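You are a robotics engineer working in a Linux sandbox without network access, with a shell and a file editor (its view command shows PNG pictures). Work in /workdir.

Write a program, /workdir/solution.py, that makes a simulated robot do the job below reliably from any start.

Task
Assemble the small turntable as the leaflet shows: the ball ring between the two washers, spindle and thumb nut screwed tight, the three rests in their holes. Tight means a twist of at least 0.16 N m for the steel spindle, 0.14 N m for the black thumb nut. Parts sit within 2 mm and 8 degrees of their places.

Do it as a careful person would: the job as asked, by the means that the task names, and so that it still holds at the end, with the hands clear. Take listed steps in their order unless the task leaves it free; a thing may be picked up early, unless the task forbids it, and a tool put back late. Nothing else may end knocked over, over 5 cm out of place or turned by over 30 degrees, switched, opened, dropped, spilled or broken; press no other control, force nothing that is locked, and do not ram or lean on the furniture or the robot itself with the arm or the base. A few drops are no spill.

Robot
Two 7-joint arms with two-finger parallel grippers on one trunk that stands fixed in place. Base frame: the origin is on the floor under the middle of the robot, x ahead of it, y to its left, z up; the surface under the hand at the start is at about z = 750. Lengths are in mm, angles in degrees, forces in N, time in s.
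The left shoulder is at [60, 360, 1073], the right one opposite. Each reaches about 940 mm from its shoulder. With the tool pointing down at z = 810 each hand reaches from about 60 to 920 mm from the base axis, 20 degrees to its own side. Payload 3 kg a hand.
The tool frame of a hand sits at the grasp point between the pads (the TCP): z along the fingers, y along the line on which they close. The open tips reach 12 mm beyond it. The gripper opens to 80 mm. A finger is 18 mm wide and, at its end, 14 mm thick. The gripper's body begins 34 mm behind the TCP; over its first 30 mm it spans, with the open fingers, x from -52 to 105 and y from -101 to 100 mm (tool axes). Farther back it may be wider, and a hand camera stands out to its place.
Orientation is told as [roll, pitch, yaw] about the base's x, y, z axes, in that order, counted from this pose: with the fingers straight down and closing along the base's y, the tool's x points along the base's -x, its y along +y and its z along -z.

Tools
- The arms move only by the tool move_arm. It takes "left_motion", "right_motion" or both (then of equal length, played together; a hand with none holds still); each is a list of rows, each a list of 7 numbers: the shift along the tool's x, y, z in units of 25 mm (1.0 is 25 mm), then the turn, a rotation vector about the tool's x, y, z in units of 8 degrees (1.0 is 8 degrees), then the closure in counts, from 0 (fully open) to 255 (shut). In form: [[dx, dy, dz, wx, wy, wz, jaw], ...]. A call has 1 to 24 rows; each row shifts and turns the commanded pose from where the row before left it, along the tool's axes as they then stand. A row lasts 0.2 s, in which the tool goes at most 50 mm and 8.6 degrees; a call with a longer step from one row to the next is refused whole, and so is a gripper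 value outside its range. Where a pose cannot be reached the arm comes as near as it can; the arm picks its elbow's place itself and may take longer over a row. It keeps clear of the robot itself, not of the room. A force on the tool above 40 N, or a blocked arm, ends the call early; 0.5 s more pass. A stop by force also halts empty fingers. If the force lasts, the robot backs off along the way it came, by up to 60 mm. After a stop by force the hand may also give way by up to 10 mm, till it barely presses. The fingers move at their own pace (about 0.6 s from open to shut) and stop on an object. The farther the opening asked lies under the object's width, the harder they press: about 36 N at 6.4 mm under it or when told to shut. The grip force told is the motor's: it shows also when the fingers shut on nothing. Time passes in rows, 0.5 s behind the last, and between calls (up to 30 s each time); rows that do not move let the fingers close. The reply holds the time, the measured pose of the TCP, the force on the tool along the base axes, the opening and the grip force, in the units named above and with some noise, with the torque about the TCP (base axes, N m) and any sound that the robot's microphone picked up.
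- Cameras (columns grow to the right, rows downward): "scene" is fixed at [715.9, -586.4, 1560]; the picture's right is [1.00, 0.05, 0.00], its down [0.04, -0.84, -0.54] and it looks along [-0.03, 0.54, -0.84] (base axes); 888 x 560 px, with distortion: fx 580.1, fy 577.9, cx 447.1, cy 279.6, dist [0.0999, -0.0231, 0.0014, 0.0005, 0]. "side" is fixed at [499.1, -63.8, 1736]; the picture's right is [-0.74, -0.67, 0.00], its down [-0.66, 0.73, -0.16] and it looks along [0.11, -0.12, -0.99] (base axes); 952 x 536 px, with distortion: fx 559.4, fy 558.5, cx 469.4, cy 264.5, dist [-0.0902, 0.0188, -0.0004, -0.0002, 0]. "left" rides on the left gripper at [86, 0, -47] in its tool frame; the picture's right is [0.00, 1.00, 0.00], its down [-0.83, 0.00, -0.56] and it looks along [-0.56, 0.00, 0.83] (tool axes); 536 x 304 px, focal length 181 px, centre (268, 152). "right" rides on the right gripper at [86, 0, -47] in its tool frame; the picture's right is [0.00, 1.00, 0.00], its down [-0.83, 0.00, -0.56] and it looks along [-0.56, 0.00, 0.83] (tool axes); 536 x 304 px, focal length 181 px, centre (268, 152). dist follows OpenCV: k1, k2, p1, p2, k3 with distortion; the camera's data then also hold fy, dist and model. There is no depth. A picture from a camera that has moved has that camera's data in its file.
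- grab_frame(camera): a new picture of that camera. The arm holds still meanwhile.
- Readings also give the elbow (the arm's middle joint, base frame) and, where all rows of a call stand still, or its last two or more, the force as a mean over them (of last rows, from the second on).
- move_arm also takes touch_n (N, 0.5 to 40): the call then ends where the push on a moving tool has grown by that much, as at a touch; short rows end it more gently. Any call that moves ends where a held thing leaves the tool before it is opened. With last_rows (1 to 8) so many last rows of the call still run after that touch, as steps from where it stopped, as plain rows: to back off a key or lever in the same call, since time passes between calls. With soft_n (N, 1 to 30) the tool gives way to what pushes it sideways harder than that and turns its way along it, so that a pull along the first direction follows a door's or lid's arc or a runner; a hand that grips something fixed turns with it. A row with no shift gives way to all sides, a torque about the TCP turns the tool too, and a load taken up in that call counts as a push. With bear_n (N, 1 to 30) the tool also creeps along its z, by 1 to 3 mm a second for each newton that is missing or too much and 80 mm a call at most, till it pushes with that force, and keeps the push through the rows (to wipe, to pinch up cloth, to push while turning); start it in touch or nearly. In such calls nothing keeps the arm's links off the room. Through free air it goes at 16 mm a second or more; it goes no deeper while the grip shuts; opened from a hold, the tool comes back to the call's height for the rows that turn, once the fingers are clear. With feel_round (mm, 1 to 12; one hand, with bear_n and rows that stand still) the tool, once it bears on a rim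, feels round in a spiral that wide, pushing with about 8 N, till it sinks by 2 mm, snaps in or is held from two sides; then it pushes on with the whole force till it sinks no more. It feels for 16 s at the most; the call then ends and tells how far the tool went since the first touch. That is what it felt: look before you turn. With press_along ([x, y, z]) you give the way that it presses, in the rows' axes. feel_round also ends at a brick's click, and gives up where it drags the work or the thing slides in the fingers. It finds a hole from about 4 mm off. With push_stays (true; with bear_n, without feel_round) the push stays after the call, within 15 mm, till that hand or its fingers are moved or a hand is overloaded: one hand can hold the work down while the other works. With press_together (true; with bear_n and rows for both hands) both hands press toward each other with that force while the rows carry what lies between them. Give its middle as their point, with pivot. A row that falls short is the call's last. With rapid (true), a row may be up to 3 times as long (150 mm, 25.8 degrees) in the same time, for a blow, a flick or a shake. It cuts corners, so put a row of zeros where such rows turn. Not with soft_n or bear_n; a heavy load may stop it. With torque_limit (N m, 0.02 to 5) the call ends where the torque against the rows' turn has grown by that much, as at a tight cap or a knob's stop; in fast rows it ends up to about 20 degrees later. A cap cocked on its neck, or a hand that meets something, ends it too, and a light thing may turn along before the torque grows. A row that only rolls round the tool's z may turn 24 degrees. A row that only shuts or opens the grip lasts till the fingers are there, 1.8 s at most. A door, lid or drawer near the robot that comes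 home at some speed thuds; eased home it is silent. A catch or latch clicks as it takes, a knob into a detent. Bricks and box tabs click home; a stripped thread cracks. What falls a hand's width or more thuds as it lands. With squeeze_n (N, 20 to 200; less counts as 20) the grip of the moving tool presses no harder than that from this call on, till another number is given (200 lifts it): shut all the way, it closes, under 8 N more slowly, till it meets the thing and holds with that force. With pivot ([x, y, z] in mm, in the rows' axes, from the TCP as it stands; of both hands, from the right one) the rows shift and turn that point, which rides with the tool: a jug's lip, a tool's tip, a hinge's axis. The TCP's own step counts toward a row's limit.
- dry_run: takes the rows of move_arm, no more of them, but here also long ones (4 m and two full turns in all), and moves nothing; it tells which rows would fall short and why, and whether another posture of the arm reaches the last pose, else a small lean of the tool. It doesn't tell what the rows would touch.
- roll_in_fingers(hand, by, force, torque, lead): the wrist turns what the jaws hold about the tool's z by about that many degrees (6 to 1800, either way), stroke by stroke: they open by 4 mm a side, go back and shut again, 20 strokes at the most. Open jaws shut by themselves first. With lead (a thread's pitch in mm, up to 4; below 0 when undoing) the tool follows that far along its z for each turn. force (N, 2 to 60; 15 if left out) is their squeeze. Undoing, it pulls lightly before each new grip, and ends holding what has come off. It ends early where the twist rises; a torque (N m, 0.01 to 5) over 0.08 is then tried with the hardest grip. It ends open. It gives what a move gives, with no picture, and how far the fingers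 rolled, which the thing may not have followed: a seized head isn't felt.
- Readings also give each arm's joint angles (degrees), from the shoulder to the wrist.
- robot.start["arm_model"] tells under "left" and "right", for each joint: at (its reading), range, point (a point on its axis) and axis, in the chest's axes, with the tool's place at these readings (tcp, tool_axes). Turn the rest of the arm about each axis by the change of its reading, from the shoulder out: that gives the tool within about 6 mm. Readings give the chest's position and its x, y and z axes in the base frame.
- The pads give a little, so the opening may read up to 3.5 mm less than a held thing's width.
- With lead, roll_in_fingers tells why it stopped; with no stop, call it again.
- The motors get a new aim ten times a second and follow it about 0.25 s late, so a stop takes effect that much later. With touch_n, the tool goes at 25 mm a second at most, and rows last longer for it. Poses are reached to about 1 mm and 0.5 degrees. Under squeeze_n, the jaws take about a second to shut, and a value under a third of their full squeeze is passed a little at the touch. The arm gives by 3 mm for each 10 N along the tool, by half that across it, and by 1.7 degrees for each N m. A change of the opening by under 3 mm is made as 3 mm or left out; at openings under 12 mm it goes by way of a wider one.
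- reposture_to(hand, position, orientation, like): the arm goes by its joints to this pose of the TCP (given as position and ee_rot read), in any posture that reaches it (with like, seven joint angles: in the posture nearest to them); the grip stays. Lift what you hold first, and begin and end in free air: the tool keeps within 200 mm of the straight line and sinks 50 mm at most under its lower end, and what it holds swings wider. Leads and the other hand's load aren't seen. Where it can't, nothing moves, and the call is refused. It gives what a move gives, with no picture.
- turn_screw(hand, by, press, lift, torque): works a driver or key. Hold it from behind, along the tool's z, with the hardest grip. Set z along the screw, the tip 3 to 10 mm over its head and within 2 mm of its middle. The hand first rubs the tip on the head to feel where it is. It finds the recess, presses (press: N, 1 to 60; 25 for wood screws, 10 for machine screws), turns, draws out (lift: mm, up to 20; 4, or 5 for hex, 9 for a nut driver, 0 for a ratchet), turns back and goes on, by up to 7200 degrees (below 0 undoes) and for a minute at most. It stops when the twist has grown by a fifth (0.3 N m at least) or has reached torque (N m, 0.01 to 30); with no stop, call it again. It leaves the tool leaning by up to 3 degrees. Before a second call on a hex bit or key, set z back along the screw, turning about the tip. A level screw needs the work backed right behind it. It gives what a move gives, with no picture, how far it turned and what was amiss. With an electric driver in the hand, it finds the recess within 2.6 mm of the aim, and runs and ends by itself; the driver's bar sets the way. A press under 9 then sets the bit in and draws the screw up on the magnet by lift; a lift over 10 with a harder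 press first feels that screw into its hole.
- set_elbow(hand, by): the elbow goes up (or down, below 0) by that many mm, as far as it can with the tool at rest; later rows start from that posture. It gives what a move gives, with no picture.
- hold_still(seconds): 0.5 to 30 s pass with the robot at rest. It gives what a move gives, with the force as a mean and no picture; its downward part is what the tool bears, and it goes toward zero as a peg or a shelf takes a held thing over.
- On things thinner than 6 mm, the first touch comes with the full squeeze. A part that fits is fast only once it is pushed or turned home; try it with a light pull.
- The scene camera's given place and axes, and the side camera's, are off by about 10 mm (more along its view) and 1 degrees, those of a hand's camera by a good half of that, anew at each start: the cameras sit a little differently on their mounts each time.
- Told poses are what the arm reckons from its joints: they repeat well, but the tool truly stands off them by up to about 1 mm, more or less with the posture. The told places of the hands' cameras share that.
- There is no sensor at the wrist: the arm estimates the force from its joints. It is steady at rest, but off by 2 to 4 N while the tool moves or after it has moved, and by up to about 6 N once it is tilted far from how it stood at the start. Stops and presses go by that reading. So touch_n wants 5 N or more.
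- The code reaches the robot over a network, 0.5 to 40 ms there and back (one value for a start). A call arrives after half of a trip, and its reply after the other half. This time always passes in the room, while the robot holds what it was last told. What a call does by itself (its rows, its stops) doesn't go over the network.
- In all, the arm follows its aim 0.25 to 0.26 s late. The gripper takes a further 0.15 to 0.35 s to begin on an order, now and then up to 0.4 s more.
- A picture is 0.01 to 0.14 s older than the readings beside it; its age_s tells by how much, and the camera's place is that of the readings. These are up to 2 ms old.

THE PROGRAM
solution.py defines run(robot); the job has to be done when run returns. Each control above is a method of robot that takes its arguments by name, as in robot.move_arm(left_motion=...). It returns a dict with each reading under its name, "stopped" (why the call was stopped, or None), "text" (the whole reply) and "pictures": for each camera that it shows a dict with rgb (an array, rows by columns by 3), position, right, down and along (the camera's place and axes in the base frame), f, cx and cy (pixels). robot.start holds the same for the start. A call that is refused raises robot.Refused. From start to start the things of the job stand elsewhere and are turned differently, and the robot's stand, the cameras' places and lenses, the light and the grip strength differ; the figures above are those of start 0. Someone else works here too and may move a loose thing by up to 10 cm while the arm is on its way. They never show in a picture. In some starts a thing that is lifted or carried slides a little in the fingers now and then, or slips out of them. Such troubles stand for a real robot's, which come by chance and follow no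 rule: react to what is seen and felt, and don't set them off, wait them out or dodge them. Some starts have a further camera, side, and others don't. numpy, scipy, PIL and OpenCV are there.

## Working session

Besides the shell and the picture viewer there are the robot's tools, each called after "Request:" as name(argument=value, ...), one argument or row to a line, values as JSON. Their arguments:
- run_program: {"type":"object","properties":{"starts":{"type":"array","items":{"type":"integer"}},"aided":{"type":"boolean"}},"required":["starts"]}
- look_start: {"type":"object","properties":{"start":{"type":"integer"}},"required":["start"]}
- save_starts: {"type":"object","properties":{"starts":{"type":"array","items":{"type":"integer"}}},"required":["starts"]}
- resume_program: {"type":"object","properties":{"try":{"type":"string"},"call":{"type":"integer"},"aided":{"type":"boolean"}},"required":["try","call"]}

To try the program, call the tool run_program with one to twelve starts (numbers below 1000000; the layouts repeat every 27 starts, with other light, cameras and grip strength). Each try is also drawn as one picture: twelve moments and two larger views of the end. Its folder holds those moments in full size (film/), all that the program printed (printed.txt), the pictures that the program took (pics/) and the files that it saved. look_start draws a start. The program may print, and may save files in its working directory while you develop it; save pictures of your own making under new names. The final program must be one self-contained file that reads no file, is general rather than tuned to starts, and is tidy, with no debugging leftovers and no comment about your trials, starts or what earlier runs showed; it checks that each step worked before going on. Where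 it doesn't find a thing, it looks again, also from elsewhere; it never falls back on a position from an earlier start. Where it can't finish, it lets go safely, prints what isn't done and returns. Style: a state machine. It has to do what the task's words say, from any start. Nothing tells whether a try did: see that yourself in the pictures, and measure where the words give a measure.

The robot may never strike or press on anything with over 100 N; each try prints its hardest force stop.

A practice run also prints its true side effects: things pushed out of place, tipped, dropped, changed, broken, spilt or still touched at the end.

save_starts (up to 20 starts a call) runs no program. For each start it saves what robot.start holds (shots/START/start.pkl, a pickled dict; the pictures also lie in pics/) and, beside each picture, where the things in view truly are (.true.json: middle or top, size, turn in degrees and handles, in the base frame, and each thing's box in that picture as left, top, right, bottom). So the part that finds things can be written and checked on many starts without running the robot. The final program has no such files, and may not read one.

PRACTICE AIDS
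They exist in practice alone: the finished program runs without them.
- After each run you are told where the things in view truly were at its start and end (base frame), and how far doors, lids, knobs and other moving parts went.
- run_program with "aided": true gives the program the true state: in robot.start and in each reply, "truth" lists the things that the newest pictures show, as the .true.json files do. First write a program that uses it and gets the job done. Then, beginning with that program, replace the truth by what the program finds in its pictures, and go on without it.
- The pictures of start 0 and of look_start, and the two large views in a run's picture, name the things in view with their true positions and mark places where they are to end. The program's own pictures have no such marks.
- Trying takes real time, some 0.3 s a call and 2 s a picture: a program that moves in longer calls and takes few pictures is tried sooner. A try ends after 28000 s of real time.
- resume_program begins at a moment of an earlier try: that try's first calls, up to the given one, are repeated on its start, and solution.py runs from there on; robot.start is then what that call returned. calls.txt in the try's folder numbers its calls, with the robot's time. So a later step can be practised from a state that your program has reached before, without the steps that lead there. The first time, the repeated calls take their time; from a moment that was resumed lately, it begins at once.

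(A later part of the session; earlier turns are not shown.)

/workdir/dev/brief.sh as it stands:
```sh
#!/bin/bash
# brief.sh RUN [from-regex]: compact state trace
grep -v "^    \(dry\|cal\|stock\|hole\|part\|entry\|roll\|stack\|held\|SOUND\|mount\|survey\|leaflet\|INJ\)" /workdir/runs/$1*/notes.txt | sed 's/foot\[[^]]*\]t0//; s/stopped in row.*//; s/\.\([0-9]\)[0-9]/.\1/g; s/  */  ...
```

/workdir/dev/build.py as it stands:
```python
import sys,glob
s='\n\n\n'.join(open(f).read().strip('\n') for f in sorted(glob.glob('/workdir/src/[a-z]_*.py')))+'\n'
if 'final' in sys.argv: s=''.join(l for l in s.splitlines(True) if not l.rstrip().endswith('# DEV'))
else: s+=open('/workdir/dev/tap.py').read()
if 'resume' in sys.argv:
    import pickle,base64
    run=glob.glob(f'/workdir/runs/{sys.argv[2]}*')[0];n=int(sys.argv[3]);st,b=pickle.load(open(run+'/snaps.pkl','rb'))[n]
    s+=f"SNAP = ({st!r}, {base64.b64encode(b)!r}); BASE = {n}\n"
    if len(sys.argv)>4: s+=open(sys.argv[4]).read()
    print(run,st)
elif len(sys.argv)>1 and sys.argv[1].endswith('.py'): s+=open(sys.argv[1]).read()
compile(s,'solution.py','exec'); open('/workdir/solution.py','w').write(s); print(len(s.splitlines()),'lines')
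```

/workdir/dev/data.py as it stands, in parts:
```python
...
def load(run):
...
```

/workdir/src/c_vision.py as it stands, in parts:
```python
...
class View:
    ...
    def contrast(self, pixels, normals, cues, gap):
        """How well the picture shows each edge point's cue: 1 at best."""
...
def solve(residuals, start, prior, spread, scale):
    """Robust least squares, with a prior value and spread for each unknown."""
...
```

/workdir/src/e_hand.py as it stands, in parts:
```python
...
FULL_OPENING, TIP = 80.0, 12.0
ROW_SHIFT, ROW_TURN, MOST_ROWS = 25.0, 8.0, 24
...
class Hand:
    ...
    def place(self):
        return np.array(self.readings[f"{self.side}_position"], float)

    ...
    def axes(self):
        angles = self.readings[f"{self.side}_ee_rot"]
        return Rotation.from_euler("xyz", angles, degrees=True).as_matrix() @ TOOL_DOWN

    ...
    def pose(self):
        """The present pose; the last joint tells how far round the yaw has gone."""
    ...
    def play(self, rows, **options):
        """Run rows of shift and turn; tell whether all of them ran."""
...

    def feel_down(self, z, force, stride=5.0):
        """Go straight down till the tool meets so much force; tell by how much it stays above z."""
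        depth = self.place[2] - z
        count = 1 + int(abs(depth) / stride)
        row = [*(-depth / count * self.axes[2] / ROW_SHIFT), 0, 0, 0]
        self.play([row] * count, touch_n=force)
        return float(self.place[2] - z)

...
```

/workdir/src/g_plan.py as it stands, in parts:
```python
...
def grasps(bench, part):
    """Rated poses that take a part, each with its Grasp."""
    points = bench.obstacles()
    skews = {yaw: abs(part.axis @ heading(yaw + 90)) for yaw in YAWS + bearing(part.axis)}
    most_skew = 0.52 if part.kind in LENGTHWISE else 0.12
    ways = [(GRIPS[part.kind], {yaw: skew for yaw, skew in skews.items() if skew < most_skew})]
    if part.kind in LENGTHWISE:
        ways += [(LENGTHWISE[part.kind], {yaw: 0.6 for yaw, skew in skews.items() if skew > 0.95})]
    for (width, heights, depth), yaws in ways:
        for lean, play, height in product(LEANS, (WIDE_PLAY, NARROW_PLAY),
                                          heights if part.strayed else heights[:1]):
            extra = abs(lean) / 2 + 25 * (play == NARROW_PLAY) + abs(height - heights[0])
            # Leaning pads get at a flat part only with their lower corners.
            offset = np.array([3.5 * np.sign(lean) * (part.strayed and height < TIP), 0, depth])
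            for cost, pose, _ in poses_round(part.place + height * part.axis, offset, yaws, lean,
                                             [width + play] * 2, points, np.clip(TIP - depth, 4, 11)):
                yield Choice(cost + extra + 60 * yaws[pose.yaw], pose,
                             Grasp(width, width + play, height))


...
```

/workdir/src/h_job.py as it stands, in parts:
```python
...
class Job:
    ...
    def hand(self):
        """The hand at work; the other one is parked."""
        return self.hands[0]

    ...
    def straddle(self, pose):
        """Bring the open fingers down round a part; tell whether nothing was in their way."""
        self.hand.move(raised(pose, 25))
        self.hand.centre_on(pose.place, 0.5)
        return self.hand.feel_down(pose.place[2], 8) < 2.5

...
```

```bash
cd /workdir; W=200 dev/brief.sh 037 | head -60; grep -n -i "force\b.*stop\|stopped" runs/037*/calls.txt | head
```

```text
#263 t652 5 nut PLAN 
 plan 33.4 ([ 336.5 -436.2 764.7] 15.0 -15) (right (28 44.0 7) None)
#263 t652 5 nut APPROACH 
#267 t660 5 nut GRASP 
 grasp [ 0.5 -0.3 -0.2] 26.5 31.9
#271 t666 5 nut ALIGN 
 goal 8.7 ([ 493.3 -411.4 856.8 ] -15.0 -14.8) None
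#274 t671 5 nut SEAT 
 seat True [-0.1 0.5 0.1] (0.5 0.8 -1.4) 
#283 t682 5 nut SCREW 
#297 t871 5 nut INSPECT 
 inspect [ 0.2 -0.0 0.2] 1.0 0.9
#300 t875 6 rest PLAN 
 plan 22.6 ([ 366.9 -673.8 782. ] -45.0 0) (right (16 32.0 25) 0)
#300 t875 6 rest APPROACH 
#304 t887 6 rest GRASP 
 grasp [ 0.0 0.2 -0. ] 15.2 32.8
#309 t894 6 rest ALIGN 
 goal 9.7 ([ 525.1 -447.9 835. ] -15.0 -0.1) 0
#313 t901 6 rest SEAT 
 seat True [ 0.3 -0.0 -1.1 ] (-1.3 -0.3 6.4) None
#317 t908 6 rest INSPECT 
 inspect [ 0.1 -0.0 0. ] 0.1 1.0
#320 t910 7 rest PLAN 
 plan 25.9 ([ 411.0 -687.1 782. ] -45.0 0) (right (16 32.0 25) 1)
#320 t910 7 rest APPROACH 
#324 t919 7 rest GRASP 
 grasp [-0.4 -0.1 0.6 ] 15.2 31.6
#330 t927 7 rest ALIGN 
 goal 12.0 ([ 506.6 -363.6 835.6 ] 45.0 -0.0) 1
#334 t934 7 rest SEAT 
 seat True [ 0.6 0.6 -1.2 ] (-0.3 0.9 8.3) None
#338 t942 7 rest INSPECT 
 inspect [ 0.1 -0.2 0.1] 0.5 0.9
#341 t945 8 rest PLAN 
 plan 31.3 ([ 322.9 -659.3 782. ] -45.0 0) (right (16 32.0 25) 2)
#341 t945 8 rest APPROACH 
#345 t952 8 rest GRASP 
 grasp [ 0.0 -0.3 0.5 ] 15.2 31.9
#349 t957 8 rest ALIGN 
 goal 17.5 ([ 442.4 -421.0 835.5 ] -15.0 0.1) 2
#353 t964 8 rest SEAT 
 seat True [ 0.9 -0.0 -0.9 ] (1.9 0.5 7.5) None
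#357 t971 8 rest INSPECT 
 inspect [ 0.1 -0.5 -0.0] 0.3 1.0
#360 t974 9 - VERIFY 
#360 t974 8 rest INSPECT 
 inspect [ 0.1 -0.5 -0.0] 0.5 1.0
#362 t975 9 - VERIFY 
#362 t975 8 rest INSPECT 
 inspect [-0.1 -0.1 0.0] 0.0 0.9
#364 t977 9 - VERIFY 
#364 t977 8 rest INSPECT 
 inspect [0.4 0.3 0.1] 0.5 0.9
#366 t979 9 - VERIFY 
#366 t979 9 - FINISH 
```

```bash
cd /workdir; cat dev/calls.py | head -30; python - <<'E'
import pickle,glob
for r in ('035_start20','037_start20'):
    L=pickle.load(open(f'runs/{r}/log.pkl','rb'))
    print(r,len(L),type(L[0]))
    for i,e in enumerate(L):
        s=str(e)
        if 'force' in str(e[-1].get('stopped') if isinstance(e,(list,tuple)) and isinstance(e[-1],dict) else ''):
            print(i,e[0],e[-1]['stopped'][:150])
E
grep -n -i "block" runs/035_start20/notes.txt | cut -c1-250 | head; head -3 runs/037*/calls.txt
```

```text
import sys,pickle,glob,numpy as np
run=glob.glob(f'/workdir/runs/{sys.argv[1]}*')[0];st,log=pickle.load(open(run+'/log.pkl','rb'));h=sys.argv[4] if len(sys.argv)>4 else 'right'
for i in range(int(sys.argv[2]),min(len(log),int(sys.argv[3]))):
    n,k,r=log[i]
    if n=='dry_run': continue
    if n=='grab_frame': print(i,n,k,[(t['name'].split()[-1],t['centre'],t['tilt']) for t in r.get('truth',[]) if t['name'].split()[-1] in sys.argv[5:]]);continue
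    m=k.get(h+'_motion');extra=[l for l in r['text'].split('\n') if not l.startswith(('left','right','chest','clock'))]
    print(i,n,(len(m),np.round(np.sum(m,0)[:3]*25,1).tolist(),round(m[0][6])) if m else '',{a:b for a,b in k.items() if 'motion' not in a},r[h+'_position'],r[h+'_ee_rot'],'F',r[h+'_force'],'w',r[h+'_gripper_width'],r[h+'_gripper_force'],' '.join(extra)[:200])
035_start20 2 <class 'dict'>
037_start20 2 <class 'dict'>
203:    BLOCKED the right hand did not get to [ 334. -437.  789.] None ([ 335.4 -437.2  813.5] -15.10 -0.10)
211:    BLOCKED the right hand did not get to [ 334. -437.  789.] None ([ 333.8 -436.6  815.1] 15.10 -0.10)
219:    BLOCKED the right hand did not get to [ 335. -437.  789.] None ([ 334.8 -438.1  814.8] 44.90 -0.10)
226:    BLOCKED the right hand did not get to [ 334. -438.  814.] None ([ 337.1 -438.8  887.6] -110.96 -7.50)
233:    BLOCKED the right hand did not get to [ 334. -437.  814.] None ([ 336.6 -437.5  887.5] 145.60 -7.70)
239:    BLOCKED the right hand did not get to [ 333. -436.  815.] None ([ 340.8 -439.1  887.1] -8.88 9.50)
528:    BLOCKED the right hand did not get to [ 398. -215.  799.] None ([ 401.  -228.4  891.3] 180.86 -22.70)
1 6.5 s move_arm
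2 10.3 s move_arm
3 10.3 s grab_frame
```

```bash
cd /workdir; python - <<'E'
import pickle,glob
for r in ('035_start20','037_start20'):
    st,L=pickle.load(open(f'runs/{r}/log.pkl','rb'))
    print(r,len(L))
    for i,(n,k,e) in enumerate(L):
        s=e.get('stopped')
        if s and 'touch' not in s and 'torque' not in s: print(i,n,s[:170],e['right_position'],e['right_force'])
E
```

```text
035_start20 749
49 move_arm stopped in row 3 (right hand): the force on the tool changed by as much as was asked; the commanded pose now lies on the row's line, as far along as the tool got [493.9, -409.8, 824.5] [0.3, -0.9, -4.2]
113 move_arm stopped in row 17 (right hand): the force on the tool changed by as much as was asked; the commanded pose now lies on the row's line, as far along as the tool got [492.1, -411.2, 812.6] [-0.7, 0.1, 0.4]
167 move_arm stopped in row 15 (right hand): the force on the tool changed by as much as was asked; the commanded pose now lies on the row's line, as far along as the tool got [491.5, -410.7, 818.8] [2.5, 1.3, -1.2]
190 move_arm stopped in row 14 (right hand): the force on the tool changed by as much as was asked; the commanded pose now lies on the row's line, as far along as the tool got [492.3, -410.9, 818.7] [1.3, 1.0, 0.1]
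237 move_arm stopped in row 14 (right hand): the force on the tool changed by as much as was asked; the commanded pose now lies on the row's line, as far along as the tool got [492.1, -410.7, 822.7] [-0.2, 0.8, -0.6]
257 move_arm stopped in row 8 (right hand): the force on the tool changed by as much as was asked; the commanded pose now lies on the row's line, as far along as the tool got [491.6, -411.1, 845.8] [2.2, 2.2, -0.7]
453 move_arm stopped in row 9 (right hand): the force on the tool changed by as much as was asked; the commanded pose now lies on the row's line, as far along as the tool got [507.7, -362.2, 840.6] [0.7, 1.2, 2.0]
575 move_arm stopped in row 7 (right hand): the force on the tool changed by as much as was asked; the commanded pose now lies on the row's line, as far along as the tool got [478.7, -459.0, 845.9] [1.3, -0.2, 2.9]
577 move_arm stopped in row 2 (right hand): it sank and bears again, or is held from two sides; the commanded pose is now the measured one [481.6, -456.9, 838.2] [1.9, 1.1, 2.3]
702 move_arm stopped in row 7 (right hand): the force on the tool changed by as much as was asked; the commanded pose now lies on the row's line, as far along as the tool got [396.6, -215.2, 785.5] [1.1, -1.2, 2.4]
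742 move_arm stopped in row 9 (right hand): the force on the tool changed by as much as was asked; the commanded pose now lies on the row's line, as far along as the tool got [509.8, -354.8, 840.5] [3.4, -0.2, 2.2]
037_start20 104
5 move_arm stopped in row 6 (right hand): the force on the tool passed its limit at 40 N (the readings are from after the stop); the commanded pose is now the measured one [336.6, -436.9, 764.4] [2.0, 0.1, -0.9]
18 move_arm stopped in row 3 (right hand): the force on the tool changed by as much as was asked; the commanded pose now lies on the row's line, as far along as the tool got [493.5, -411.0, 856.9] [0.5, 0.8, -1.4]
```

```bash
cd /workdir; python dev/calls.py 037 0 10 right nut; python - <<'E'
import pickle
st,L=pickle.load(open('runs/037_start20/log.pkl','rb'))
for i in range(3,8): print(i,L[i][2].get('right_joint angles'),L[i][2].get('right_elbow'), L[i][2].get('clock'))
E
```

```text
0 move_arm (7, [115.3, -26.1, 14.3], 128) {} [336.4, -436.2, 888.0] [-0.1, 15.4, 14.9] F [1.8, 0.9, 0.0] w 39.4 0.1 
1 move_arm (5, [-19.4, -0.0, 70.6], 128) {} [336.1, -435.6, 814.6] [0.2, 15.0, 14.9] F [0.7, 0.5, 0.0] w 39.4 0.1 
2 move_arm (1, [0.0, 0.0, 0.0], 115) {} [336.1, -435.6, 814.6] [0.2, 15.0, 14.9] F [0.5, 0.5, 0.0] w 43.7 0.0 
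3 grab_frame {'camera': 'right'} []
4 move_arm (3, [-6.1, -0.9, 24.1], 115) {} [336.3, -436.7, 790.2] [-0.2, 14.8, 15.3] F [2.0, 0.9, -0.7] w 43.7 0.0 
5 move_arm (6, [-6.5, 0.1, 24.6], 115) {'touch_n': 8} [336.6, -436.9, 764.4] [-0.2, 14.8, 15.3] F [2.0, 0.1, -0.9] w 43.7 0.0 stops so far: 1, the hardest at 40 N stopped in row 6 (right hand): the force on the tool passed its limit at 40 N (the readings are from after the stop); the commanded pose is now the measured one
6 move_arm (1, [0.0, 0.0, 0.0], 255) {} [336.5, -436.8, 764.5] [-0.2, 14.8, 15.3] F [2.3, -0.6, -0.5] w 26.5 31.9 stops so far: 1, the hardest at 40 N
7 move_arm (6, [3.8, -0.0, -14.5], 255) {} [336.4, -437.2, 779.2] [-0.2, 14.8, 15.3] F [-0.1, 0.4, -1.0] w 26.5 31.3 stops so far: 1, the hardest at 40 N
8 move_arm (7, [28.2, -0.1, -106.6], 255) {} [336.4, -437.9, 889.5] [0.3, 15.1, 15.4] F [1.7, 2.3, -1.7] w 26.5 32.4 stops so far: 1, the hardest at 40 N
9 move_arm (9, [-150.2, 19.6, -42.6], 255) {} [494.1, -410.6, 892.3] [0.1, 14.6, -15.0] F [-0.6, 1.8, -1.6] w 26.5 32.3 stops so far: 1, the hardest at 40 N
3 None None None
4 [27.1, 7.0, -38.6, 166.4, -6.7, 21.3, -20.6] [175.1, -358.8, 1378.9] 661.0
5 [21.6, 14.2, -29.9, 165.2, 3.7, 16.0, -27.4] [212.0, -344.1, 1361.9] 663.0
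6 [21.7, 14.2, -30.0, 165.2, 3.6, 16.0, -27.3] [212.0, -344.1, 1361.9] 664.7
7 [25.2, 10.2, -35.2, 166.0, -1.8, 19.0, -23.9] [191.1, -350.9, 1372.0] 666.4
```

```bash
cd /workdir; python - <<'E'
import pickle,glob
for r in sorted(glob.glob('runs/0[23]*')):
    try: st,L=pickle.load(open(r+'/log.pkl','rb'))
    except Exception: continue
    for i,(n,k,e) in enumerate(L):
        s=e.get('stopped')
        if s and 'passed its limit' in s:
            h='right' if 'right hand' in s else 'left'
            print(r,i,n,{a:b for a,b in k.items() if 'motion' not in a},len(k.get(h+'_motion',[])),s[:90],e[h+'_position'],e[h+'_ee_rot'],e[h+'_gripper_width'])
E
cat dev/tap.py | head -80
```

```text
runs/028_start2 357 move_arm {} 1 stopped in row 1 (left hand): the force on the tool passed its limit at 40 N (the readings [781.3, -21.9, 780.8] [0.3, -22.1, -29.7] 15.1
runs/037_start20 5 move_arm {'touch_n': 8} 6 stopped in row 6 (right hand): the force on the tool passed its limit at 40 N (the reading [336.6, -436.9, 764.4] [-0.2, 14.8, 15.3] 43.7


import pickle, traceback, time as _time
np.set_printoptions(precision=2, suppress=True, linewidth=200)
class Tap:
    def __init__(s, robot):
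        s.r = robot; s.start = robot.start; s.Refused = robot.Refused; s.log = []; s.truth = robot.start.get('truth')
    def __getattr__(s, name):
        def f(**k):
            r = getattr(s.r, name)(**k)
            if r.get('truth'): s.truth = r['truth']; dev_moves(s.truth)
            for l in r['text'].split('\n'):
                if l.startswith(('sound', 'hear')): dev_note('SOUND', l)
            s.log.append((name, k, r)); return r
        return f
SNAP = None; BASE = 0; TAP = None; OUT = []
def _fmt(a):
    if isinstance(a, (float, np.floating)): return f'{a:.2f}'
    if isinstance(a, (tuple, list)): return '(' + ' '.join(map(_fmt, a)) + ')'
    return str(a)
def dev_note(*a): OUT.append('    ' + ' '.join(map(_fmt, a)))
def dev_truth(kinds):
    return ' '.join(f"{t['name'].split()[-1]}{[int(v) for v in t['centre']]}t{t.get('tilt')}" for t in (TAP.truth or []) if t['name'].split()[-1] in kinds)
def dev_yaws():
    return ' '.join(f"{t['name'].split()[-1]}{np.round(t['centre'],1)}y{t['yaw']}" for t in (TAP.truth or []) if t['name'].split()[-1] in ('foot', 'head', 'nut', 'spindle'))
LAST = {}
def dev_moves(truth):
    for t in truth:
        k = t['name'].split()[-1]
        if k in ('foot', 'holder', 'leaflet', 'head', 'nut'):
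            c = np.array(t['centre'])
            if k in LAST and np.linalg.norm(LAST[k][0] - c) > 6 and abs(LAST[k][0][2] - c[2]) < 2 and c[2] < 770 + 200 * (k == 'leaflet'): dev_note('MOVED', k, LAST[k], c, t['yaw'])
            LAST[k] = (c, t['yaw'])
import io, base64
SNAPS = {}
class _P(pickle.Pickler):
    def persistent_id(s, o):
        if o is TAP: return 'robot'
        if isinstance(o, type) and globals().get(o.__name__) is o and o.__module__ == Job.__module__: return o.__name__
        if isinstance(o, dict) and 'left_position' in o: return 'readings'
class _U(pickle.Unpickler):
    def persistent_load(s, k): return TAP if k == 'robot' else s.readings if k == 'readings' else _Old if k == 'Pick' and SNAP[0] in ('PLAN', 'HUNT') else globals()[k]
class _Old(tuple):
    def __new__(c, *a): return tuple.__new__(c, a)
def dev_state(job, state):
    keep, job.overviews = job.overviews, []
    b = io.BytesIO(); _P(b).dump(job); SNAPS.setdefault(len(TAP.log) + BASE, (state.name, b.getvalue())); job.overviews = keep
    d = job.bench.done; k = STEPS[d].kind if d < 9 else '-'
    OUT.append(f"#{len(TAP.log) + BASE} t{job.hands[0].readings['clock']:.0f} {d} {k} {state.name} " + (dev_truth([k, 'foot']) if state.name in ('PLAN', 'GRASP', 'SEAT', 'GIVE_UP', 'INSPECT') else ''))
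    if HOOK: HOOK(job, state)
HOOK = None
def dev_roll(hand, reply):
    dev_note('roll', hand.place, hand.pose.yaw, reply['fingers rolled'], str(reply['stopped']))
_run = run
def run(robot):
    global TAP
    TAP = Tap(robot); OUT.clear(); LAST.clear(); SNAPS.clear(); dev_moves(TAP.truth or [])
    try:
        if SNAP:
            u = _U(io.BytesIO(base64.b64decode(SNAP[1]))); u.readings = dict(robot.start); job = u.load()
            job.visits.clear(); globals().get('experiment', lambda job: job.run(State[SNAP[0]]))(job)
        else: _run(TAP)
    except Exception: OUT.append(traceback.format_exc()); print(OUT[-1][-600:])
    finally:
        if type(robot).__name__ != 'Replay':
            open('notes.txt', 'w').write('\n'.join(OUT) + '\n')
            pickle.dump(SNAPS, open('snaps.pkl', 'wb'))
            pickle.dump((robot.start, TAP.log), open('log.pkl', 'wb'))
```

```bash
cd /workdir; python dev/calls.py 028_start2 352 360 left rest | cut -c1-260; W=200 dev/brief.sh 028_start2 | grep -A6 -B3 "^#35[0-9]"
```

```text
352 move_arm (4, [20.5, -1.0, 50.5], 153) {} [781.0, -21.6, 831.4] [-0.2, -22.2, -29.5] F [1.4, -2.1, -0.6] w 32.0 0.0 
353 move_arm (1, [0.0, 0.0, 0.0], 153) {} [781.0, -21.6, 831.5] [-0.2, -22.2, -29.5] F [1.4, -2.0, -0.5] w 32.0 0.1 
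354 grab_frame {'camera': 'left'} [('rest', [791.0, -28.0, 774.0], 90), ('rest', [672.0, 117.0, 830.0], 0), ('rest', [586.0, 116.0, 830.0], 0)]
355 move_arm (3, [9.3, -0.3, 23.9], 153) {} [781.2, -22.2, 806.0] [0.3, -22.1, -29.7] F [1.0, -4.2, 1.1] w 32.0 0.1 
356 move_arm (6, [9.5, -0.1, 23.3], 153) {'touch_n': 8} [781.2, -22.2, 780.9] [0.3, -22.1, -29.7] F [-0.7, -2.0, 1.3] w 32.0 0.0 
357 move_arm (1, [0.0, 0.0, 0.0], 255) {} [781.3, -21.9, 780.8] [0.3, -22.1, -29.7] F [0.6, -1.9, 0.5] w 15.1 20.8 stops so far: 1, the hardest at 40 N stopped in row 1 (left hand): the force on the tool passed its limit at 40 N (the readings are from after th
358 move_arm (6, [-5.6, 0.0, -13.9], 255) {} [780.4, -22.6, 795.6] [-0.3, -22.2, -29.5] F [1.0, -3.1, -0.5] w 14.8 21.3 stops so far: 1, the hardest at 40 N
 inspect [-0.0 -0.0 0.2] 0.2 1.0
#341 t769 8 rest PLAN rest[791, -28, 774]t90 rest[672, 117, 830]t0 rest[586, 116, 830]t0
 plan 74.7 ([781.1 -22.1 780.8] -29.5 22) (left 32.0 31 1)
#351 t778 8 rest APPROACH 
 stray 0.8
#355 t784 8 rest GRASP rest[791, -28, 774]t90 rest[672, 117, 830]t0 rest[586, 116, 830]t0
 grasp [ 0.1 0.2 -0.0] 15.1 20.8
#359 t790 8 rest ALIGN 
 goal 31.6 ([630.0 198.1 840.9] 75.0 -67.9) 1
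#366 t800 8 rest SEAT rest[645, 255, 874]t0 rest[672, 117, 830]t0 rest[586, 116, 830]t0
 seat True [ 0.3 -0.2 -0.2] (0.3 0.2 13.8) None
#375 t814 8 rest INSPECT rest[628, 192, 830]t0 rest[672, 117, 830]t0 rest[585, 116, 830]t0
 inspect [-0.1 0.0 0.1] 0.5 0.9
#379 t822 9 - VERIFY 
```

```bash
cd /workdir; python - <<'E'
import re
def sub(f,a,b):
    s=open(f).read(); assert s.count(a)==1,(f,a,s.count(a)); open(f,'w').write(s.replace(a,b))
sub('src/e_hand.py','''    def feel_down(self, z, force, stride=5.0):
        """Go straight down till the tool meets so much force; tell by how much it stays above z."""
        depth = self.place[2] - z
        count = 1 + int(abs(depth) / stride)
        row = [*(-depth / count * self.axes[2] / ROW_SHIFT), 0, 0, 0]
        self.play([row] * count, touch_n=force)
''','''    def feel_down(self, z, force, stride=5.0, creep=0):
        """Go straight down till the tool meets so much force; tell by how much it stays above z.

        The last `creep` millimetres are gone very slowly."""
        depth = self.place[2] - z - creep
        count = 1 + int(abs(depth) / stride)
        self.play([[*(-step * self.axes[2] / ROW_SHIFT), 0, 0, 0]
                   for step in [depth / count] * count + [1.0] * creep], touch_n=force)
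''')
sub('src/h_job.py','return self.hand.feel_down(pose.place[2], 8) < 2.5','return self.hand.feel_down(pose.place[2], 8, creep=4) < 2.5')
E
python dev/build.py final; awk 'length>100{print FILENAME": "FNR": "$0}' solution.py
```

```text
1850 lines
solution.py: 348:     total = np.sum(view.contrast(pixels, edge.normals.astype(np.float32), edge.cues, gap) * shown, 1)
solution.py: 420:         values -= np.linalg.solve(weighted @ slopes + pull, weighted @ miss + pull @ (values - prior))
solution.py: 826:         """Go straight to a pose, easing in and out, and tell whether the hand came to rest there."""
solution.py: 1248:                                              [width + play] * 2, points, np.clip(TIP - depth, 4, 11)):
```

```bash
cd /workdir; cat > dev/sub.py <<'E'
def sub(f,a,b):
    f='/workdir/src/'+f
    s=open(f).read(); assert s.count(a)==1,(f,a,s.count(a)); open(f,'w').write(s.replace(a,b))
E
python - <<'E'
exec(open('dev/sub.py').read())
sub('c_vision.py','''    total = np.sum(view.contrast(pixels, edge.normals.astype(np.float32), edge.cues, gap) * shown, 1)
    count = shown.sum(1)
    score = total / np.maximum(count, 0.7 * len(local))
''','''    contrasts = view.contrast(pixels, edge.normals.astype(np.float32), edge.cues, gap)
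    count = shown.sum(1)
    score = np.sum(contrasts * shown, 1) / np.maximum(count, 0.7 * len(local))
''')
sub('c_vision.py','''        values -= np.linalg.solve(weighted @ slopes + pull, weighted @ miss + pull @ (values - prior))
''','''        gradient = weighted @ miss + pull @ (values - prior)
        values -= np.linalg.solve(weighted @ slopes + pull, gradient)
''')
sub('e_hand.py','"""Go straight to a pose, easing in and out, and tell whether the hand came to rest there."""','"""Go straight to a pose, easing in and out; tell whether the hand came to rest there."""')
sub('g_plan.py','''    for (width, heights, depth), yaws in ways:
''','''    for (width, heights, depth), yaws in ways:
        most_lift = np.clip(TIP - depth, 4, 11)
''')
sub('g_plan.py','[width + play] * 2, points, np.clip(TIP - depth, 4, 11)):','[width + play] * 2, points, most_lift):')
E
python dev/build.py final; awk 'length>100{print FILENAME": "FNR": "$0}' solution.py; grep -n "dev_\|DEV" solution.py; cp solution.py old/final_a.py
```

```text
1852 lines
```

Request:
run_program(
  starts=[40,42,43,45,48,49,50,52,53,47,29,46],
)

```text
start 40: the program ran to its end; ended at 733 s after 305 calls; force stops 0; side effects: none; picture: runs/038_start40/film.png
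truly, at the start (base frame, mm): iron turntable foot middle [654.0, 28.0, 767.0], turned -64.0 degrees; steel washer middle [684.0, -204.0, 776.0], turned -26.0 degrees; brass ball ring middle [745.0, -82.0, 777.0], turned -26.0 degrees; steel washer middle [715.0, -143.0, 776.0], turned -26.0 degrees; turntable head middle [508.0, 159.0, 761.0], turned 29.0 degrees; red pot rest middle [785.0, -167.0, 777.0], turned -26.0 degrees; red pot rest middle [765.0, -208.0, 777.0], turned -26.0 degrees; red pot rest middle [744.0, -249.0, 777.0], turned -26.0 degrees; steel spindle middle [816.0, -106.0, 791.0], turned 154.0 degrees; black thumb nut middle [577.0, -110.0, 755.0], turned -163.0 degrees; parts holder middle [749.0, -160.0, 763.0], turned -26.0 degrees
truly, at the end (base frame, mm): iron turntable foot middle [654.0, 27.0, 767.0], turned -64.0 degrees; steel washer middle [654.0, 27.0, 798.0], turned -16.0 degrees; brass ball ring middle [654.0, 27.0, 803.0], turned -31.0 degrees; steel washer middle [654.0, 28.0, 808.0], turned -16.0 degrees; turntable head middle [654.0, 28.0, 821.0], turned 11.0 degrees; red pot rest middle [702.0, 12.0, 830.0], turned -26.0 degrees; red pot rest middle [645.0, 76.0, 830.0], turned 20.0 degrees; red pot rest middle [617.0, -5.0, 830.0], turned -11.0 degrees; steel spindle middle [654.0, 27.0, 809.0], turned -95.0 degrees; black thumb nut middle [654.0, 27.0, 840.0], turned -168.0 degrees
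The spindle is tight: the twist rose to 0.28 N m.
The nut is tight: the twist rose to 0.26 N m.
The turntable is assembled.

start 42: the program ran to its end; ended at 760 s after 306 calls; force stops 0; side effects: none; picture: runs/038_start42/film.png
truly, at the start (base frame, mm): iron turntable foot middle [655.0, 41.0, 767.0], turned 93.0 degrees; steel washer middle [689.0, -171.0, 776.0], turned -42.0 degrees; brass ball ring middle [780.0, -70.0, 777.0], turned -42.0 degrees; steel washer middle [735.0, -121.0, 776.0], turned -42.0 degrees; turntable head middle [533.0, 199.0, 761.0], turned 38.0 degrees; red pot rest middle [796.0, -163.0, 777.0], turned -42.0 degrees; red pot rest middle [765.0, -197.0, 777.0], turned -42.0 degrees; red pot rest middle [734.0, -231.0, 777.0], turned -42.0 degrees; steel spindle middle [842.0, -113.0, 791.0], turned 138.0 degrees; black thumb nut middle [520.0, -25.0, 755.0], turned 135.0 degrees; parts holder middle [763.0, -146.0, 763.0], turned -42.0 degrees; small turntable leaflet middle [891.0, 148.0, 883.0], turned -40.0 degrees
truly, at the end (base frame, mm): iron turntable foot middle [654.0, 41.0, 767.0], turned 92.0 degrees; steel washer middle [654.0, 42.0, 798.0], turned -28.0 degrees; brass ball ring middle [654.0, 42.0, 803.0], turned -28.0 degrees; steel washer middle [654.0, 42.0, 808.0], turned -28.0 degrees; turntable head middle [654.0, 42.0, 821.0], turned 22.0 degrees; red pot rest middle [703.0, 35.0, 830.0], turned -28.0 degrees; red pot rest middle [635.0, 88.0, 830.0], turned 18.0 degrees; red pot rest middle [623.0, 2.0, 830.0], turned -27.0 degrees; steel spindle middle [654.0, 41.0, 809.0], turned -110.0 degrees; black thumb nut middle [654.0, 41.0, 840.0], turned 149.0 degrees
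The spindle is tight: the twist rose to 0.28 N m.
The nut is tight: the twist rose to 0.26 N m.
The turntable is assembled.

start 43: the program ran to its end; ended at 728 s after 267 calls; force stops 0; side effects: none; picture: runs/038_start43/film.png
truly, at the start (base frame, mm): iron turntable foot middle [650.0, -29.0, 767.0], turned -104.0 degrees; steel washer middle [655.0, -259.0, 776.0], turned -55.0 degrees; brass ball ring middle [767.0, -181.0, 777.0], turned -55.0 degrees; steel washer middle [711.0, -220.0, 776.0], turned -55.0 degrees; turntable head middle [411.0, 22.0, 761.0], turned 142.0 degrees; red pot rest middle [761.0, -275.0, 777.0], turned -55.0 degrees; red pot rest middle [724.0, -301.0, 777.0], turned -55.0 degrees; red pot rest middle [686.0, -328.0, 777.0], turned -55.0 degrees; steel spindle middle [817.0, -236.0, 791.0], turned 125.0 degrees; black thumb nut middle [582.0, -144.0, 755.0], turned 174.0 degrees; small turntable leaflet middle [831.0, 125.0, 883.0], turned -35.0 degrees; parts holder middle [733.0, -251.0, 763.0], turned -55.0 degrees
truly, at the end (base frame, mm): iron turntable foot middle [648.0, -29.0, 767.0], turned -105.0 degrees; steel washer middle [648.0, -29.0, 808.0], turned -25.0 degrees; brass ball ring middle [648.0, -29.0, 803.0], turned -41.0 degrees; steel washer middle [648.0, -29.0, 798.0], turned -41.0 degrees; turntable head middle [648.0, -30.0, 821.0], turned 128.0 degrees; red pot rest middle [642.0, 20.0, 830.0], turned -10.0 degrees; red pot rest middle [608.0, -60.0, 830.0], turned -41.0 degrees; red pot rest middle [695.0, -49.0, 830.0], turned -40.0 degrees; steel spindle middle [648.0, -29.0, 809.0], turned -109.0 degrees; black thumb nut middle [648.0, -29.0, 840.0], turned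 144.0 degrees; door middle [511.0, 935.0, 999.0], turned to 0.0 degrees (shut 0.0, open 100.0)
truly, parts that move: door turns from 0 (shut) to 100 (open) degrees: 0 at the start, 0 to 0 on the way, 0 at the end
The spindle is tight: the twist rose to 0.28 N m.
The nut is tight: the twist rose to 0.26 N m.
The turntable is assembled.

start 45: the program ran to its end; ended at 768 s after 334 calls; force stops 0; side effects: none; picture: runs/038_start45/film.png
truly, at the start (base frame, mm): iron turntable foot middle [653.0, 40.0, 767.0], turned 100.0 degrees; steel washer middle [660.0, -179.0, 776.0], turned -52.0 degrees; brass ball ring middle [767.0, -95.0, 777.0], turned -52.0 degrees; steel washer middle [714.0, -137.0, 776.0], turned -52.0 degrees; turntable head middle [534.0, 193.0, 761.0], turned 122.0 degrees; red pot rest middle [767.0, -189.0, 777.0], turned -52.0 degrees; red pot rest middle [731.0, -218.0, 777.0], turned -52.0 degrees; red pot rest middle [695.0, -246.0, 777.0], turned -52.0 degrees; steel spindle middle [821.0, -148.0, 791.0], turned 128.0 degrees; black thumb nut middle [452.0, 64.0, 755.0], turned -81.0 degrees; parts holder middle [737.0, -167.0, 763.0], turned -52.0 degrees; small turntable leaflet middle [912.0, 160.0, 883.0], turned -55.0 degrees
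truly, at the end (base frame, mm): iron turntable foot middle [653.0, 39.0, 767.0], turned 99.0 degrees; steel washer middle [653.0, 39.0, 808.0], turned -38.0 degrees; brass ball ring middle [653.0, 39.0, 803.0], turned -38.0 degrees; steel washer middle [653.0, 39.0, 798.0], turned -38.0 degrees; turntable head middle [653.0, 39.0, 821.0], turned 106.0 degrees; red pot rest middle [665.0, 87.0, 830.0], turned -21.0 degrees; red pot rest middle [689.0, 4.0, 830.0], turned -81.0 degrees; red pot rest middle [604.0, 25.0, 830.0], turned -37.0 degrees; steel spindle middle [653.0, 39.0, 809.0], turned -120.0 degrees; black thumb nut middle [653.0, 39.0, 840.0], turned -82.0 degrees
The spindle is tight: the twist rose to 0.28 N m.
The nut is tight: the twist rose to 0.26 N m.
The turntable is assembled.

start 48: the program ran to its end; ended at 800 s after 311 calls; force stops 0; side effects: none; picture: runs/038_start48/film.png
truly, at the start (base frame, mm): iron turntable foot middle [607.0, -43.0, 767.0], turned 13.0 degrees; steel washer middle [681.0, -288.0, 776.0], turned -36.0 degrees; brass ball ring middle [761.0, -178.0, 777.0], turned -36.0 degrees; steel washer middle [721.0, -233.0, 776.0], turned -36.0 degrees; turntable head middle [404.0, 11.0, 761.0], turned -138.0 degrees; red pot rest middle [787.0, -268.0, 777.0], turned -36.0 degrees; red pot rest middle [760.0, -305.0, 777.0], turned -36.0 degrees; red pot rest middle [733.0, -342.0, 777.0], turned -36.0 degrees; steel spindle middle [827.0, -213.0, 791.0], turned 144.0 degrees; black thumb nut middle [551.0, -230.0, 755.0], turned 30.0 degrees; small turntable leaflet middle [758.0, 150.0, 883.0], turned -50.0 degrees; parts holder middle [752.0, -255.0, 763.0], turned -36.0 degrees
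truly, at the end (base frame, mm): iron turntable foot middle [606.0, -44.0, 767.0], turned 12.0 degrees; steel washer middle [606.0, -43.0, 808.0], turned -10.0 degrees; brass ball ring middle [606.0, -43.0, 803.0], turned -22.0 degrees; steel washer middle [606.0, -43.0, 798.0], turned -22.0 degrees; turntable head middle [606.0, -44.0, 821.0], turned -153.0 degrees; red pot rest middle [629.0, -88.0, 830.0], turned -85.0 degrees; red pot rest middle [556.0, -41.0, 830.0], turned -6.0 degrees; red pot rest middle [633.0, -1.0, 830.0], turned -3.0 degrees; steel spindle middle [606.0, -44.0, 809.0], turned -89.0 degrees; black thumb nut middle [606.0, -44.0, 840.0], turned 45.0 degrees; door middle [475.0, 899.0, 999.0], turned to 0.0 degrees (shut 0.0, open 100.0); door lever middle [679.0, 695.0, 1021.0], turned to -0.0 degrees (shut 0.0, open 40.0)
truly, parts that move: door turns from 0 (shut) to 100 (open) degrees: 0 at the start, 0 to 0 on the way, 0 at the end; door lever turns from 0 (shut) to 40 (open) degrees: -0 at the start, -0 to -0 on the way, -0 at the end
The spindle is tight: the twist rose to 0.28 N m.
The nut is tight: the twist rose to 0.26 N m.
The turntable is assembled.

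start 49: the program ran to its end; ended at 825 s after 351 calls; force stops 0; side effects: none; picture: runs/038_start49/film.png
truly, at the start (base frame, mm): iron turntable foot middle [682.0, 112.0, 767.0], turned 167.0 degrees; steel washer middle [646.0, -113.0, 776.0], turned -50.0 degrees; brass ball ring middle [751.0, -26.0, 777.0], turned -50.0 degrees; steel washer middle [699.0, -69.0, 776.0], turned -50.0 degrees; turntable head middle [450.0, 160.0, 761.0], turned -20.0 degrees; red pot rest middle [754.0, -120.0, 777.0], turned -50.0 degrees; red pot rest middle [718.0, -149.0, 777.0], turned -50.0 degrees; red pot rest middle [683.0, -179.0, 777.0], turned -50.0 degrees; steel spindle middle [806.0, -76.0, 791.0], turned 130.0 degrees; black thumb nut middle [624.0, -15.0, 755.0], turned -144.0 degrees; parts holder middle [723.0, -99.0, 763.0], turned -50.0 degrees; small turntable leaflet middle [800.0, 337.0, 883.0], turned -50.0 degrees
truly, at the end (base frame, mm): iron turntable foot middle [682.0, 112.0, 767.0], turned 167.0 degrees; steel washer middle [681.0, 112.0, 798.0], turned -54.0 degrees; brass ball ring middle [682.0, 112.0, 803.0], turned -40.0 degrees; steel washer middle [682.0, 112.0, 808.0], turned -40.0 degrees; turntable head middle [681.0, 112.0, 821.0], turned -7.0 degrees; red pot rest middle [721.0, 82.0, 830.0], turned -65.0 degrees; red pot rest middle [688.0, 162.0, 830.0], turned -20.0 degrees; red pot rest middle [635.0, 92.0, 830.0], turned -20.0 degrees; steel spindle middle [682.0, 112.0, 809.0], turned -119.0 degrees; black thumb nut middle [682.0, 112.0, 840.0], turned 137.0 degrees
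The spindle is tight: the twist rose to 0.28 N m.
The nut is tight: the twist rose to 0.26 N m.
The turntable is assembled.

start 50: the program ran to its end; ended at 767 s after 318 calls; force stops 0; side effects: none; picture: runs/038_start50/film.png
truly, at the start (base frame, mm): iron turntable foot middle [631.0, 97.0, 767.0], turned 3.0 degrees; steel washer middle [700.0, -152.0, 776.0], turned -24.0 degrees; brass ball ring middle [754.0, -28.0, 777.0], turned -24.0 degrees; steel washer middle [727.0, -90.0, 776.0], turned -24.0 degrees; turntable head middle [502.0, 267.0, 761.0], turned 168.0 degrees; red pot rest middle [799.0, -110.0, 777.0], turned -24.0 degrees; red pot rest middle [781.0, -153.0, 777.0], turned -24.0 degrees; red pot rest middle [762.0, -195.0, 777.0], turned -24.0 degrees; steel spindle middle [826.0, -48.0, 791.0], turned 156.0 degrees; black thumb nut middle [410.0, 69.0, 755.0], turned -151.0 degrees; parts holder middle [762.0, -105.0, 763.0], turned -24.0 degrees; small turntable leaflet middle [840.0, 264.0, 883.0], turned -50.0 degrees
truly, at the end (base frame, mm): iron turntable foot middle [630.0, 97.0, 767.0], turned 2.0 degrees; steel washer middle [630.0, 97.0, 798.0], turned 6.0 degrees; brass ball ring middle [630.0, 97.0, 803.0], turned -9.0 degrees; steel washer middle [630.0, 97.0, 808.0], turned 5.0 degrees; turntable head middle [630.0, 97.0, 821.0], turned 150.0 degrees; red pot rest middle [605.0, 54.0, 830.0], turned -7.0 degrees; red pot rest middle [680.0, 97.0, 830.0], turned -9.0 degrees; red pot rest middle [606.0, 140.0, 830.0], turned 52.0 degrees; steel spindle middle [630.0, 97.0, 809.0], turned -78.0 degrees; black thumb nut middle [630.0, 97.0, 840.0], turned -150.0 degrees
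The spindle is tight: the twist rose to 0.28 N m.
The nut is tight: the twist rose to 0.26 N m.
The turntable is assembled.

start 52: the program ran to its end; ended at 763 s after 295 calls; force stops 0; side effects: none; picture: runs/038_start52/film.png
truly, at the start (base frame, mm): iron turntable foot middle [589.0, -78.0, 767.0], turned 75.0 degrees; steel washer middle [621.0, -268.0, 776.0], turned -54.0 degrees; brass ball ring middle [731.0, -188.0, 777.0], turned -54.0 degrees; steel washer middle [676.0, -228.0, 776.0], turned -54.0 degrees; turntable head middle [461.0, 91.0, 761.0], turned -113.0 degrees; red pot rest middle [728.0, -282.0, 777.0], turned -54.0 degrees; red pot rest middle [691.0, -309.0, 777.0], turned -54.0 degrees; red pot rest middle [653.0, -336.0, 777.0], turned -54.0 degrees; steel spindle middle [783.0, -242.0, 791.0], turned 126.0 degrees; black thumb nut middle [484.0, -190.0, 755.0], turned 106.0 degrees; parts holder middle [699.0, -259.0, 763.0], turned -54.0 degrees; small turntable leaflet middle [880.0, 27.0, 883.0], turned -59.0 degrees
truly, at the end (base frame, mm): iron turntable foot middle [587.0, -79.0, 767.0], turned 67.0 degrees; steel washer middle [588.0, -79.0, 808.0], turned -23.0 degrees; brass ball ring middle [588.0, -79.0, 803.0], turned -38.0 degrees; steel washer middle [587.0, -79.0, 798.0], turned -39.0 degrees; turntable head middle [587.0, -79.0, 821.0], turned -128.0 degrees; red pot rest middle [627.0, -110.0, 830.0], turned -69.0 degrees; red pot rest middle [541.0, -98.0, 830.0], turned -24.0 degrees; red pot rest middle [594.0, -29.0, 830.0], turned -9.0 degrees; steel spindle middle [587.0, -79.0, 809.0], turned -115.0 degrees; black thumb nut middle [587.0, -79.0, 840.0], turned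 106.0 degrees; door middle [475.0, 899.0, 999.0], turned to 0.0 degrees (shut 0.0, open 100.0)
truly, parts that move: door turns from 0 (shut) to 100 (open) degrees: 0 at the start, 0 to 0 on the way, 0 at the end
The spindle is tight: the twist rose to 0.28 N m.
The nut is tight: the twist rose to 0.26 N m.
The turntable is assembled.

start 53: the program ran to its end; ended at 783 s after 295 calls; force stops 0; side effects: none; picture: runs/038_start53/film.png
truly, at the start (base frame, mm): iron turntable foot middle [633.0, -86.0, 767.0], turned -52.0 degrees; steel washer middle [687.0, -235.0, 776.0], turned -70.0 degrees; brass ball ring middle [815.0, -189.0, 777.0], turned -70.0 degrees; steel washer middle [751.0, -212.0, 776.0], turned -70.0 degrees; turntable head middle [528.0, 110.0, 761.0], turned -116.0 degrees; red pot rest middle [786.0, -279.0, 777.0], turned -70.0 degrees; red pot rest middle [742.0, -294.0, 777.0], turned -70.0 degrees; red pot rest middle [699.0, -310.0, 777.0], turned -70.0 degrees; steel spindle middle [850.0, -256.0, 791.0], turned 110.0 degrees; black thumb nut middle [454.0, -100.0, 755.0], turned -47.0 degrees; small turntable leaflet middle [793.0, 168.0, 883.0], turned -49.0 degrees; parts holder middle [764.0, -248.0, 763.0], turned -70.0 degrees
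truly, at the end (base frame, mm): iron turntable foot middle [632.0, -86.0, 767.0], turned -54.0 degrees; steel washer middle [632.0, -86.0, 808.0], turned -75.0 degrees; brass ball ring middle [632.0, -86.0, 803.0], turned -49.0 degrees; steel washer middle [631.0, -86.0, 798.0], turned -44.0 degrees; turntable head middle [632.0, -86.0, 821.0], turned -137.0 degrees; red pot rest middle [647.0, -39.0, 830.0], turned -40.0 degrees; red pot rest middle [665.0, -123.0, 830.0], turned -100.0 degrees; red pot rest middle [583.0, -97.0, 830.0], turned -41.0 degrees; steel spindle middle [632.0, -86.0, 809.0], turned -125.0 degrees; black thumb nut middle [632.0, -86.0, 840.0], turned -65.0 degrees; door middle [511.0, 935.0, 999.0], turned to 0.0 degrees (shut 0.0, open 100.0)
truly, parts that move: door turns from 0 (shut) to 100 (open) degrees: 0 at the start, 0 to 0 on the way, 0 at the end
The spindle is tight: the twist rose to 0.28 N m.
The nut is tight: the twist rose to 0.26 N m.
The turntable is assembled.

start 47: the program ran to its end; ended at 810 s after 297 calls; force stops 0; side effects: none; picture: runs/038_start47/film.png
truly, at the start (base frame, mm): iron turntable foot middle [493.0, -408.0, 767.0], turned -172.0 degrees; steel washer middle [358.0, -592.0, 776.0], turned -107.0 degrees; brass ball ring middle [489.0, -631.0, 777.0], turned -107.0 degrees; steel washer middle [423.0, -611.0, 776.0], turned -107.0 degrees; turntable head middle [396.0, -215.0, 761.0], turned 137.0 degrees; red pot rest middle [412.0, -685.0, 777.0], turned -107.0 degrees; red pot rest middle [368.0, -672.0, 777.0], turned -107.0 degrees; red pot rest middle [324.0, -658.0, 777.0], turned -107.0 degrees; steel spindle middle [477.0, -705.0, 791.0],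 turned 73.0 degrees; black thumb nut middle [334.0, -436.0, 755.0], turned -177.0 degrees; parts holder middle [412.0, -648.0, 763.0], turned -107.0 degrees; small turntable leaflet middle [727.0, -524.0, 883.0], turned -88.0 degrees
truly, at the end (base frame, mm): iron turntable foot middle [493.0, -408.0, 767.0], turned -174.0 degrees; steel washer middle [493.0, -408.0, 808.0], turned -46.0 degrees; brass ball ring middle [493.0, -408.0, 803.0], turned -78.0 degrees; steel washer middle [493.0, -408.0, 798.0], turned -78.0 degrees; turntable head middle [493.0, -408.0, 821.0], turned 106.0 degrees; red pot rest middle [506.0, -360.0, 830.0], turned -16.0 degrees; red pot rest middle [529.0, -443.0, 830.0], turned -77.0 degrees; red pot rest middle [445.0, -421.0, 830.0], turned -76.0 degrees; steel spindle middle [493.0, -408.0, 809.0], turned -132.0 degrees; black thumb nut middle [493.0, -408.0, 840.0], turned 120.0 degrees; parts holder middle [412.0, -648.0, 763.0], turned -107.0 degrees
The spindle is tight: the twist rose to 0.28 N m.
The nut is tight: the twist rose to 0.26 N m.
The turntable is assembled.

start 29: the program ran to its end; ended at 815 s after 415 calls; force stops 0; side effects: none; picture: runs/038_start29/film.png
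truly, at the start (base frame, mm): iron turntable foot middle [629.0, 142.0, 767.0], turned -44.0 degrees; steel washer middle [715.0, -89.0, 776.0], turned -20.0 degrees; brass ball ring middle [762.0, 39.0, 777.0], turned -20.0 degrees; steel washer middle [738.0, -25.0, 776.0], turned -20.0 degrees; turntable head middle [525.0, 294.0, 761.0], turned -123.0 degrees; red pot rest middle [811.0, -41.0, 777.0], turned -20.0 degrees; red pot rest middle [795.0, -85.0, 777.0], turned -20.0 degrees; red pot rest middle [779.0, -128.0, 777.0], turned -20.0 degrees; steel spindle middle [835.0, 22.0, 791.0], turned 160.0 degrees; black thumb nut middle [540.0, 60.0, 755.0], turned -3.0 degrees; parts holder middle [774.0, -38.0, 763.0], turned -20.0 degrees
truly, at the end (base frame, mm): iron turntable foot middle [628.0, 140.0, 767.0], turned -47.0 degrees; steel washer middle [629.0, 141.0, 808.0], turned 39.0 degrees; brass ball ring middle [628.0, 140.0, 803.0], turned -6.0 degrees; steel washer middle [629.0, 140.0, 798.0], turned 20.0 degrees; turntable head middle [628.0, 140.0, 821.0], turned -126.0 degrees; red pot rest middle [582.0, 120.0, 830.0], turned 25.0 degrees; red pot rest middle [634.0, 190.0, 830.0], turned 9.0 degrees; red pot rest middle [668.0, 111.0, 830.0], turned -50.0 degrees; steel spindle middle [628.0, 140.0, 809.0], turned -91.0 degrees; black thumb nut middle [628.0, 140.0, 840.0], turned -67.0 degrees
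The spindle is tight: the twist rose to 0.28 N m.
The nut is tight: the twist rose to 0.26 N m.
The turntable is assembled.

start 46: the program ran to its end; ended at 873 s after 416 calls; force stops 0; side effects: none; picture: runs/038_start46/film.png
truly, at the start (base frame, mm): iron turntable foot middle [688.0, 123.0, 767.0], turned 115.0 degrees; steel washer middle [692.0, -138.0, 776.0], turned -25.0 degrees; brass ball ring middle [750.0, -15.0, 777.0], turned -25.0 degrees; steel washer middle [721.0, -76.0, 776.0], turned -25.0 degrees; turntable head middle [465.0, 163.0, 761.0], turned 145.0 degrees; red pot rest middle [792.0, -99.0, 777.0], turned -25.0 degrees; red pot rest middle [773.0, -140.0, 777.0], turned -25.0 degrees; red pot rest middle [753.0, -182.0, 777.0], turned -25.0 degrees; steel spindle middle [822.0, -37.0, 791.0], turned 155.0 degrees; black thumb nut middle [648.0, -10.0, 755.0], turned -110.0 degrees; parts holder middle [756.0, -92.0, 763.0], turned -25.0 degrees; small turntable leaflet middle [852.0, 310.0, 883.0], turned -51.0 degrees
truly, at the end (base frame, mm): iron turntable foot middle [686.0, 122.0, 767.0], turned 114.0 degrees; steel washer middle [686.0, 122.0, 808.0], turned 2.0 degrees; brass ball ring middle [687.0, 123.0, 803.0], turned 13.0 degrees; steel washer middle [687.0, 123.0, 798.0], turned 18.0 degrees; turntable head middle [686.0, 122.0, 821.0], turned 158.0 degrees; red pot rest middle [736.0, 130.0, 830.0], turned 64.0 degrees; red pot rest middle [656.0, 161.0, 830.0], turned 51.0 degrees; red pot rest middle [668.0, 76.0, 830.0], turned -3.0 degrees; steel spindle middle [686.0, 122.0, 809.0], turned -78.0 degrees; black thumb nut middle [686.0, 122.0, 840.0], turned 174.0 degrees
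The spindle is tight: the twist rose to 0.28 N m.
The head has slipped out of the fingers.
The nut is tight: the twist rose to 0.26 N m.
The turntable is assembled.
```

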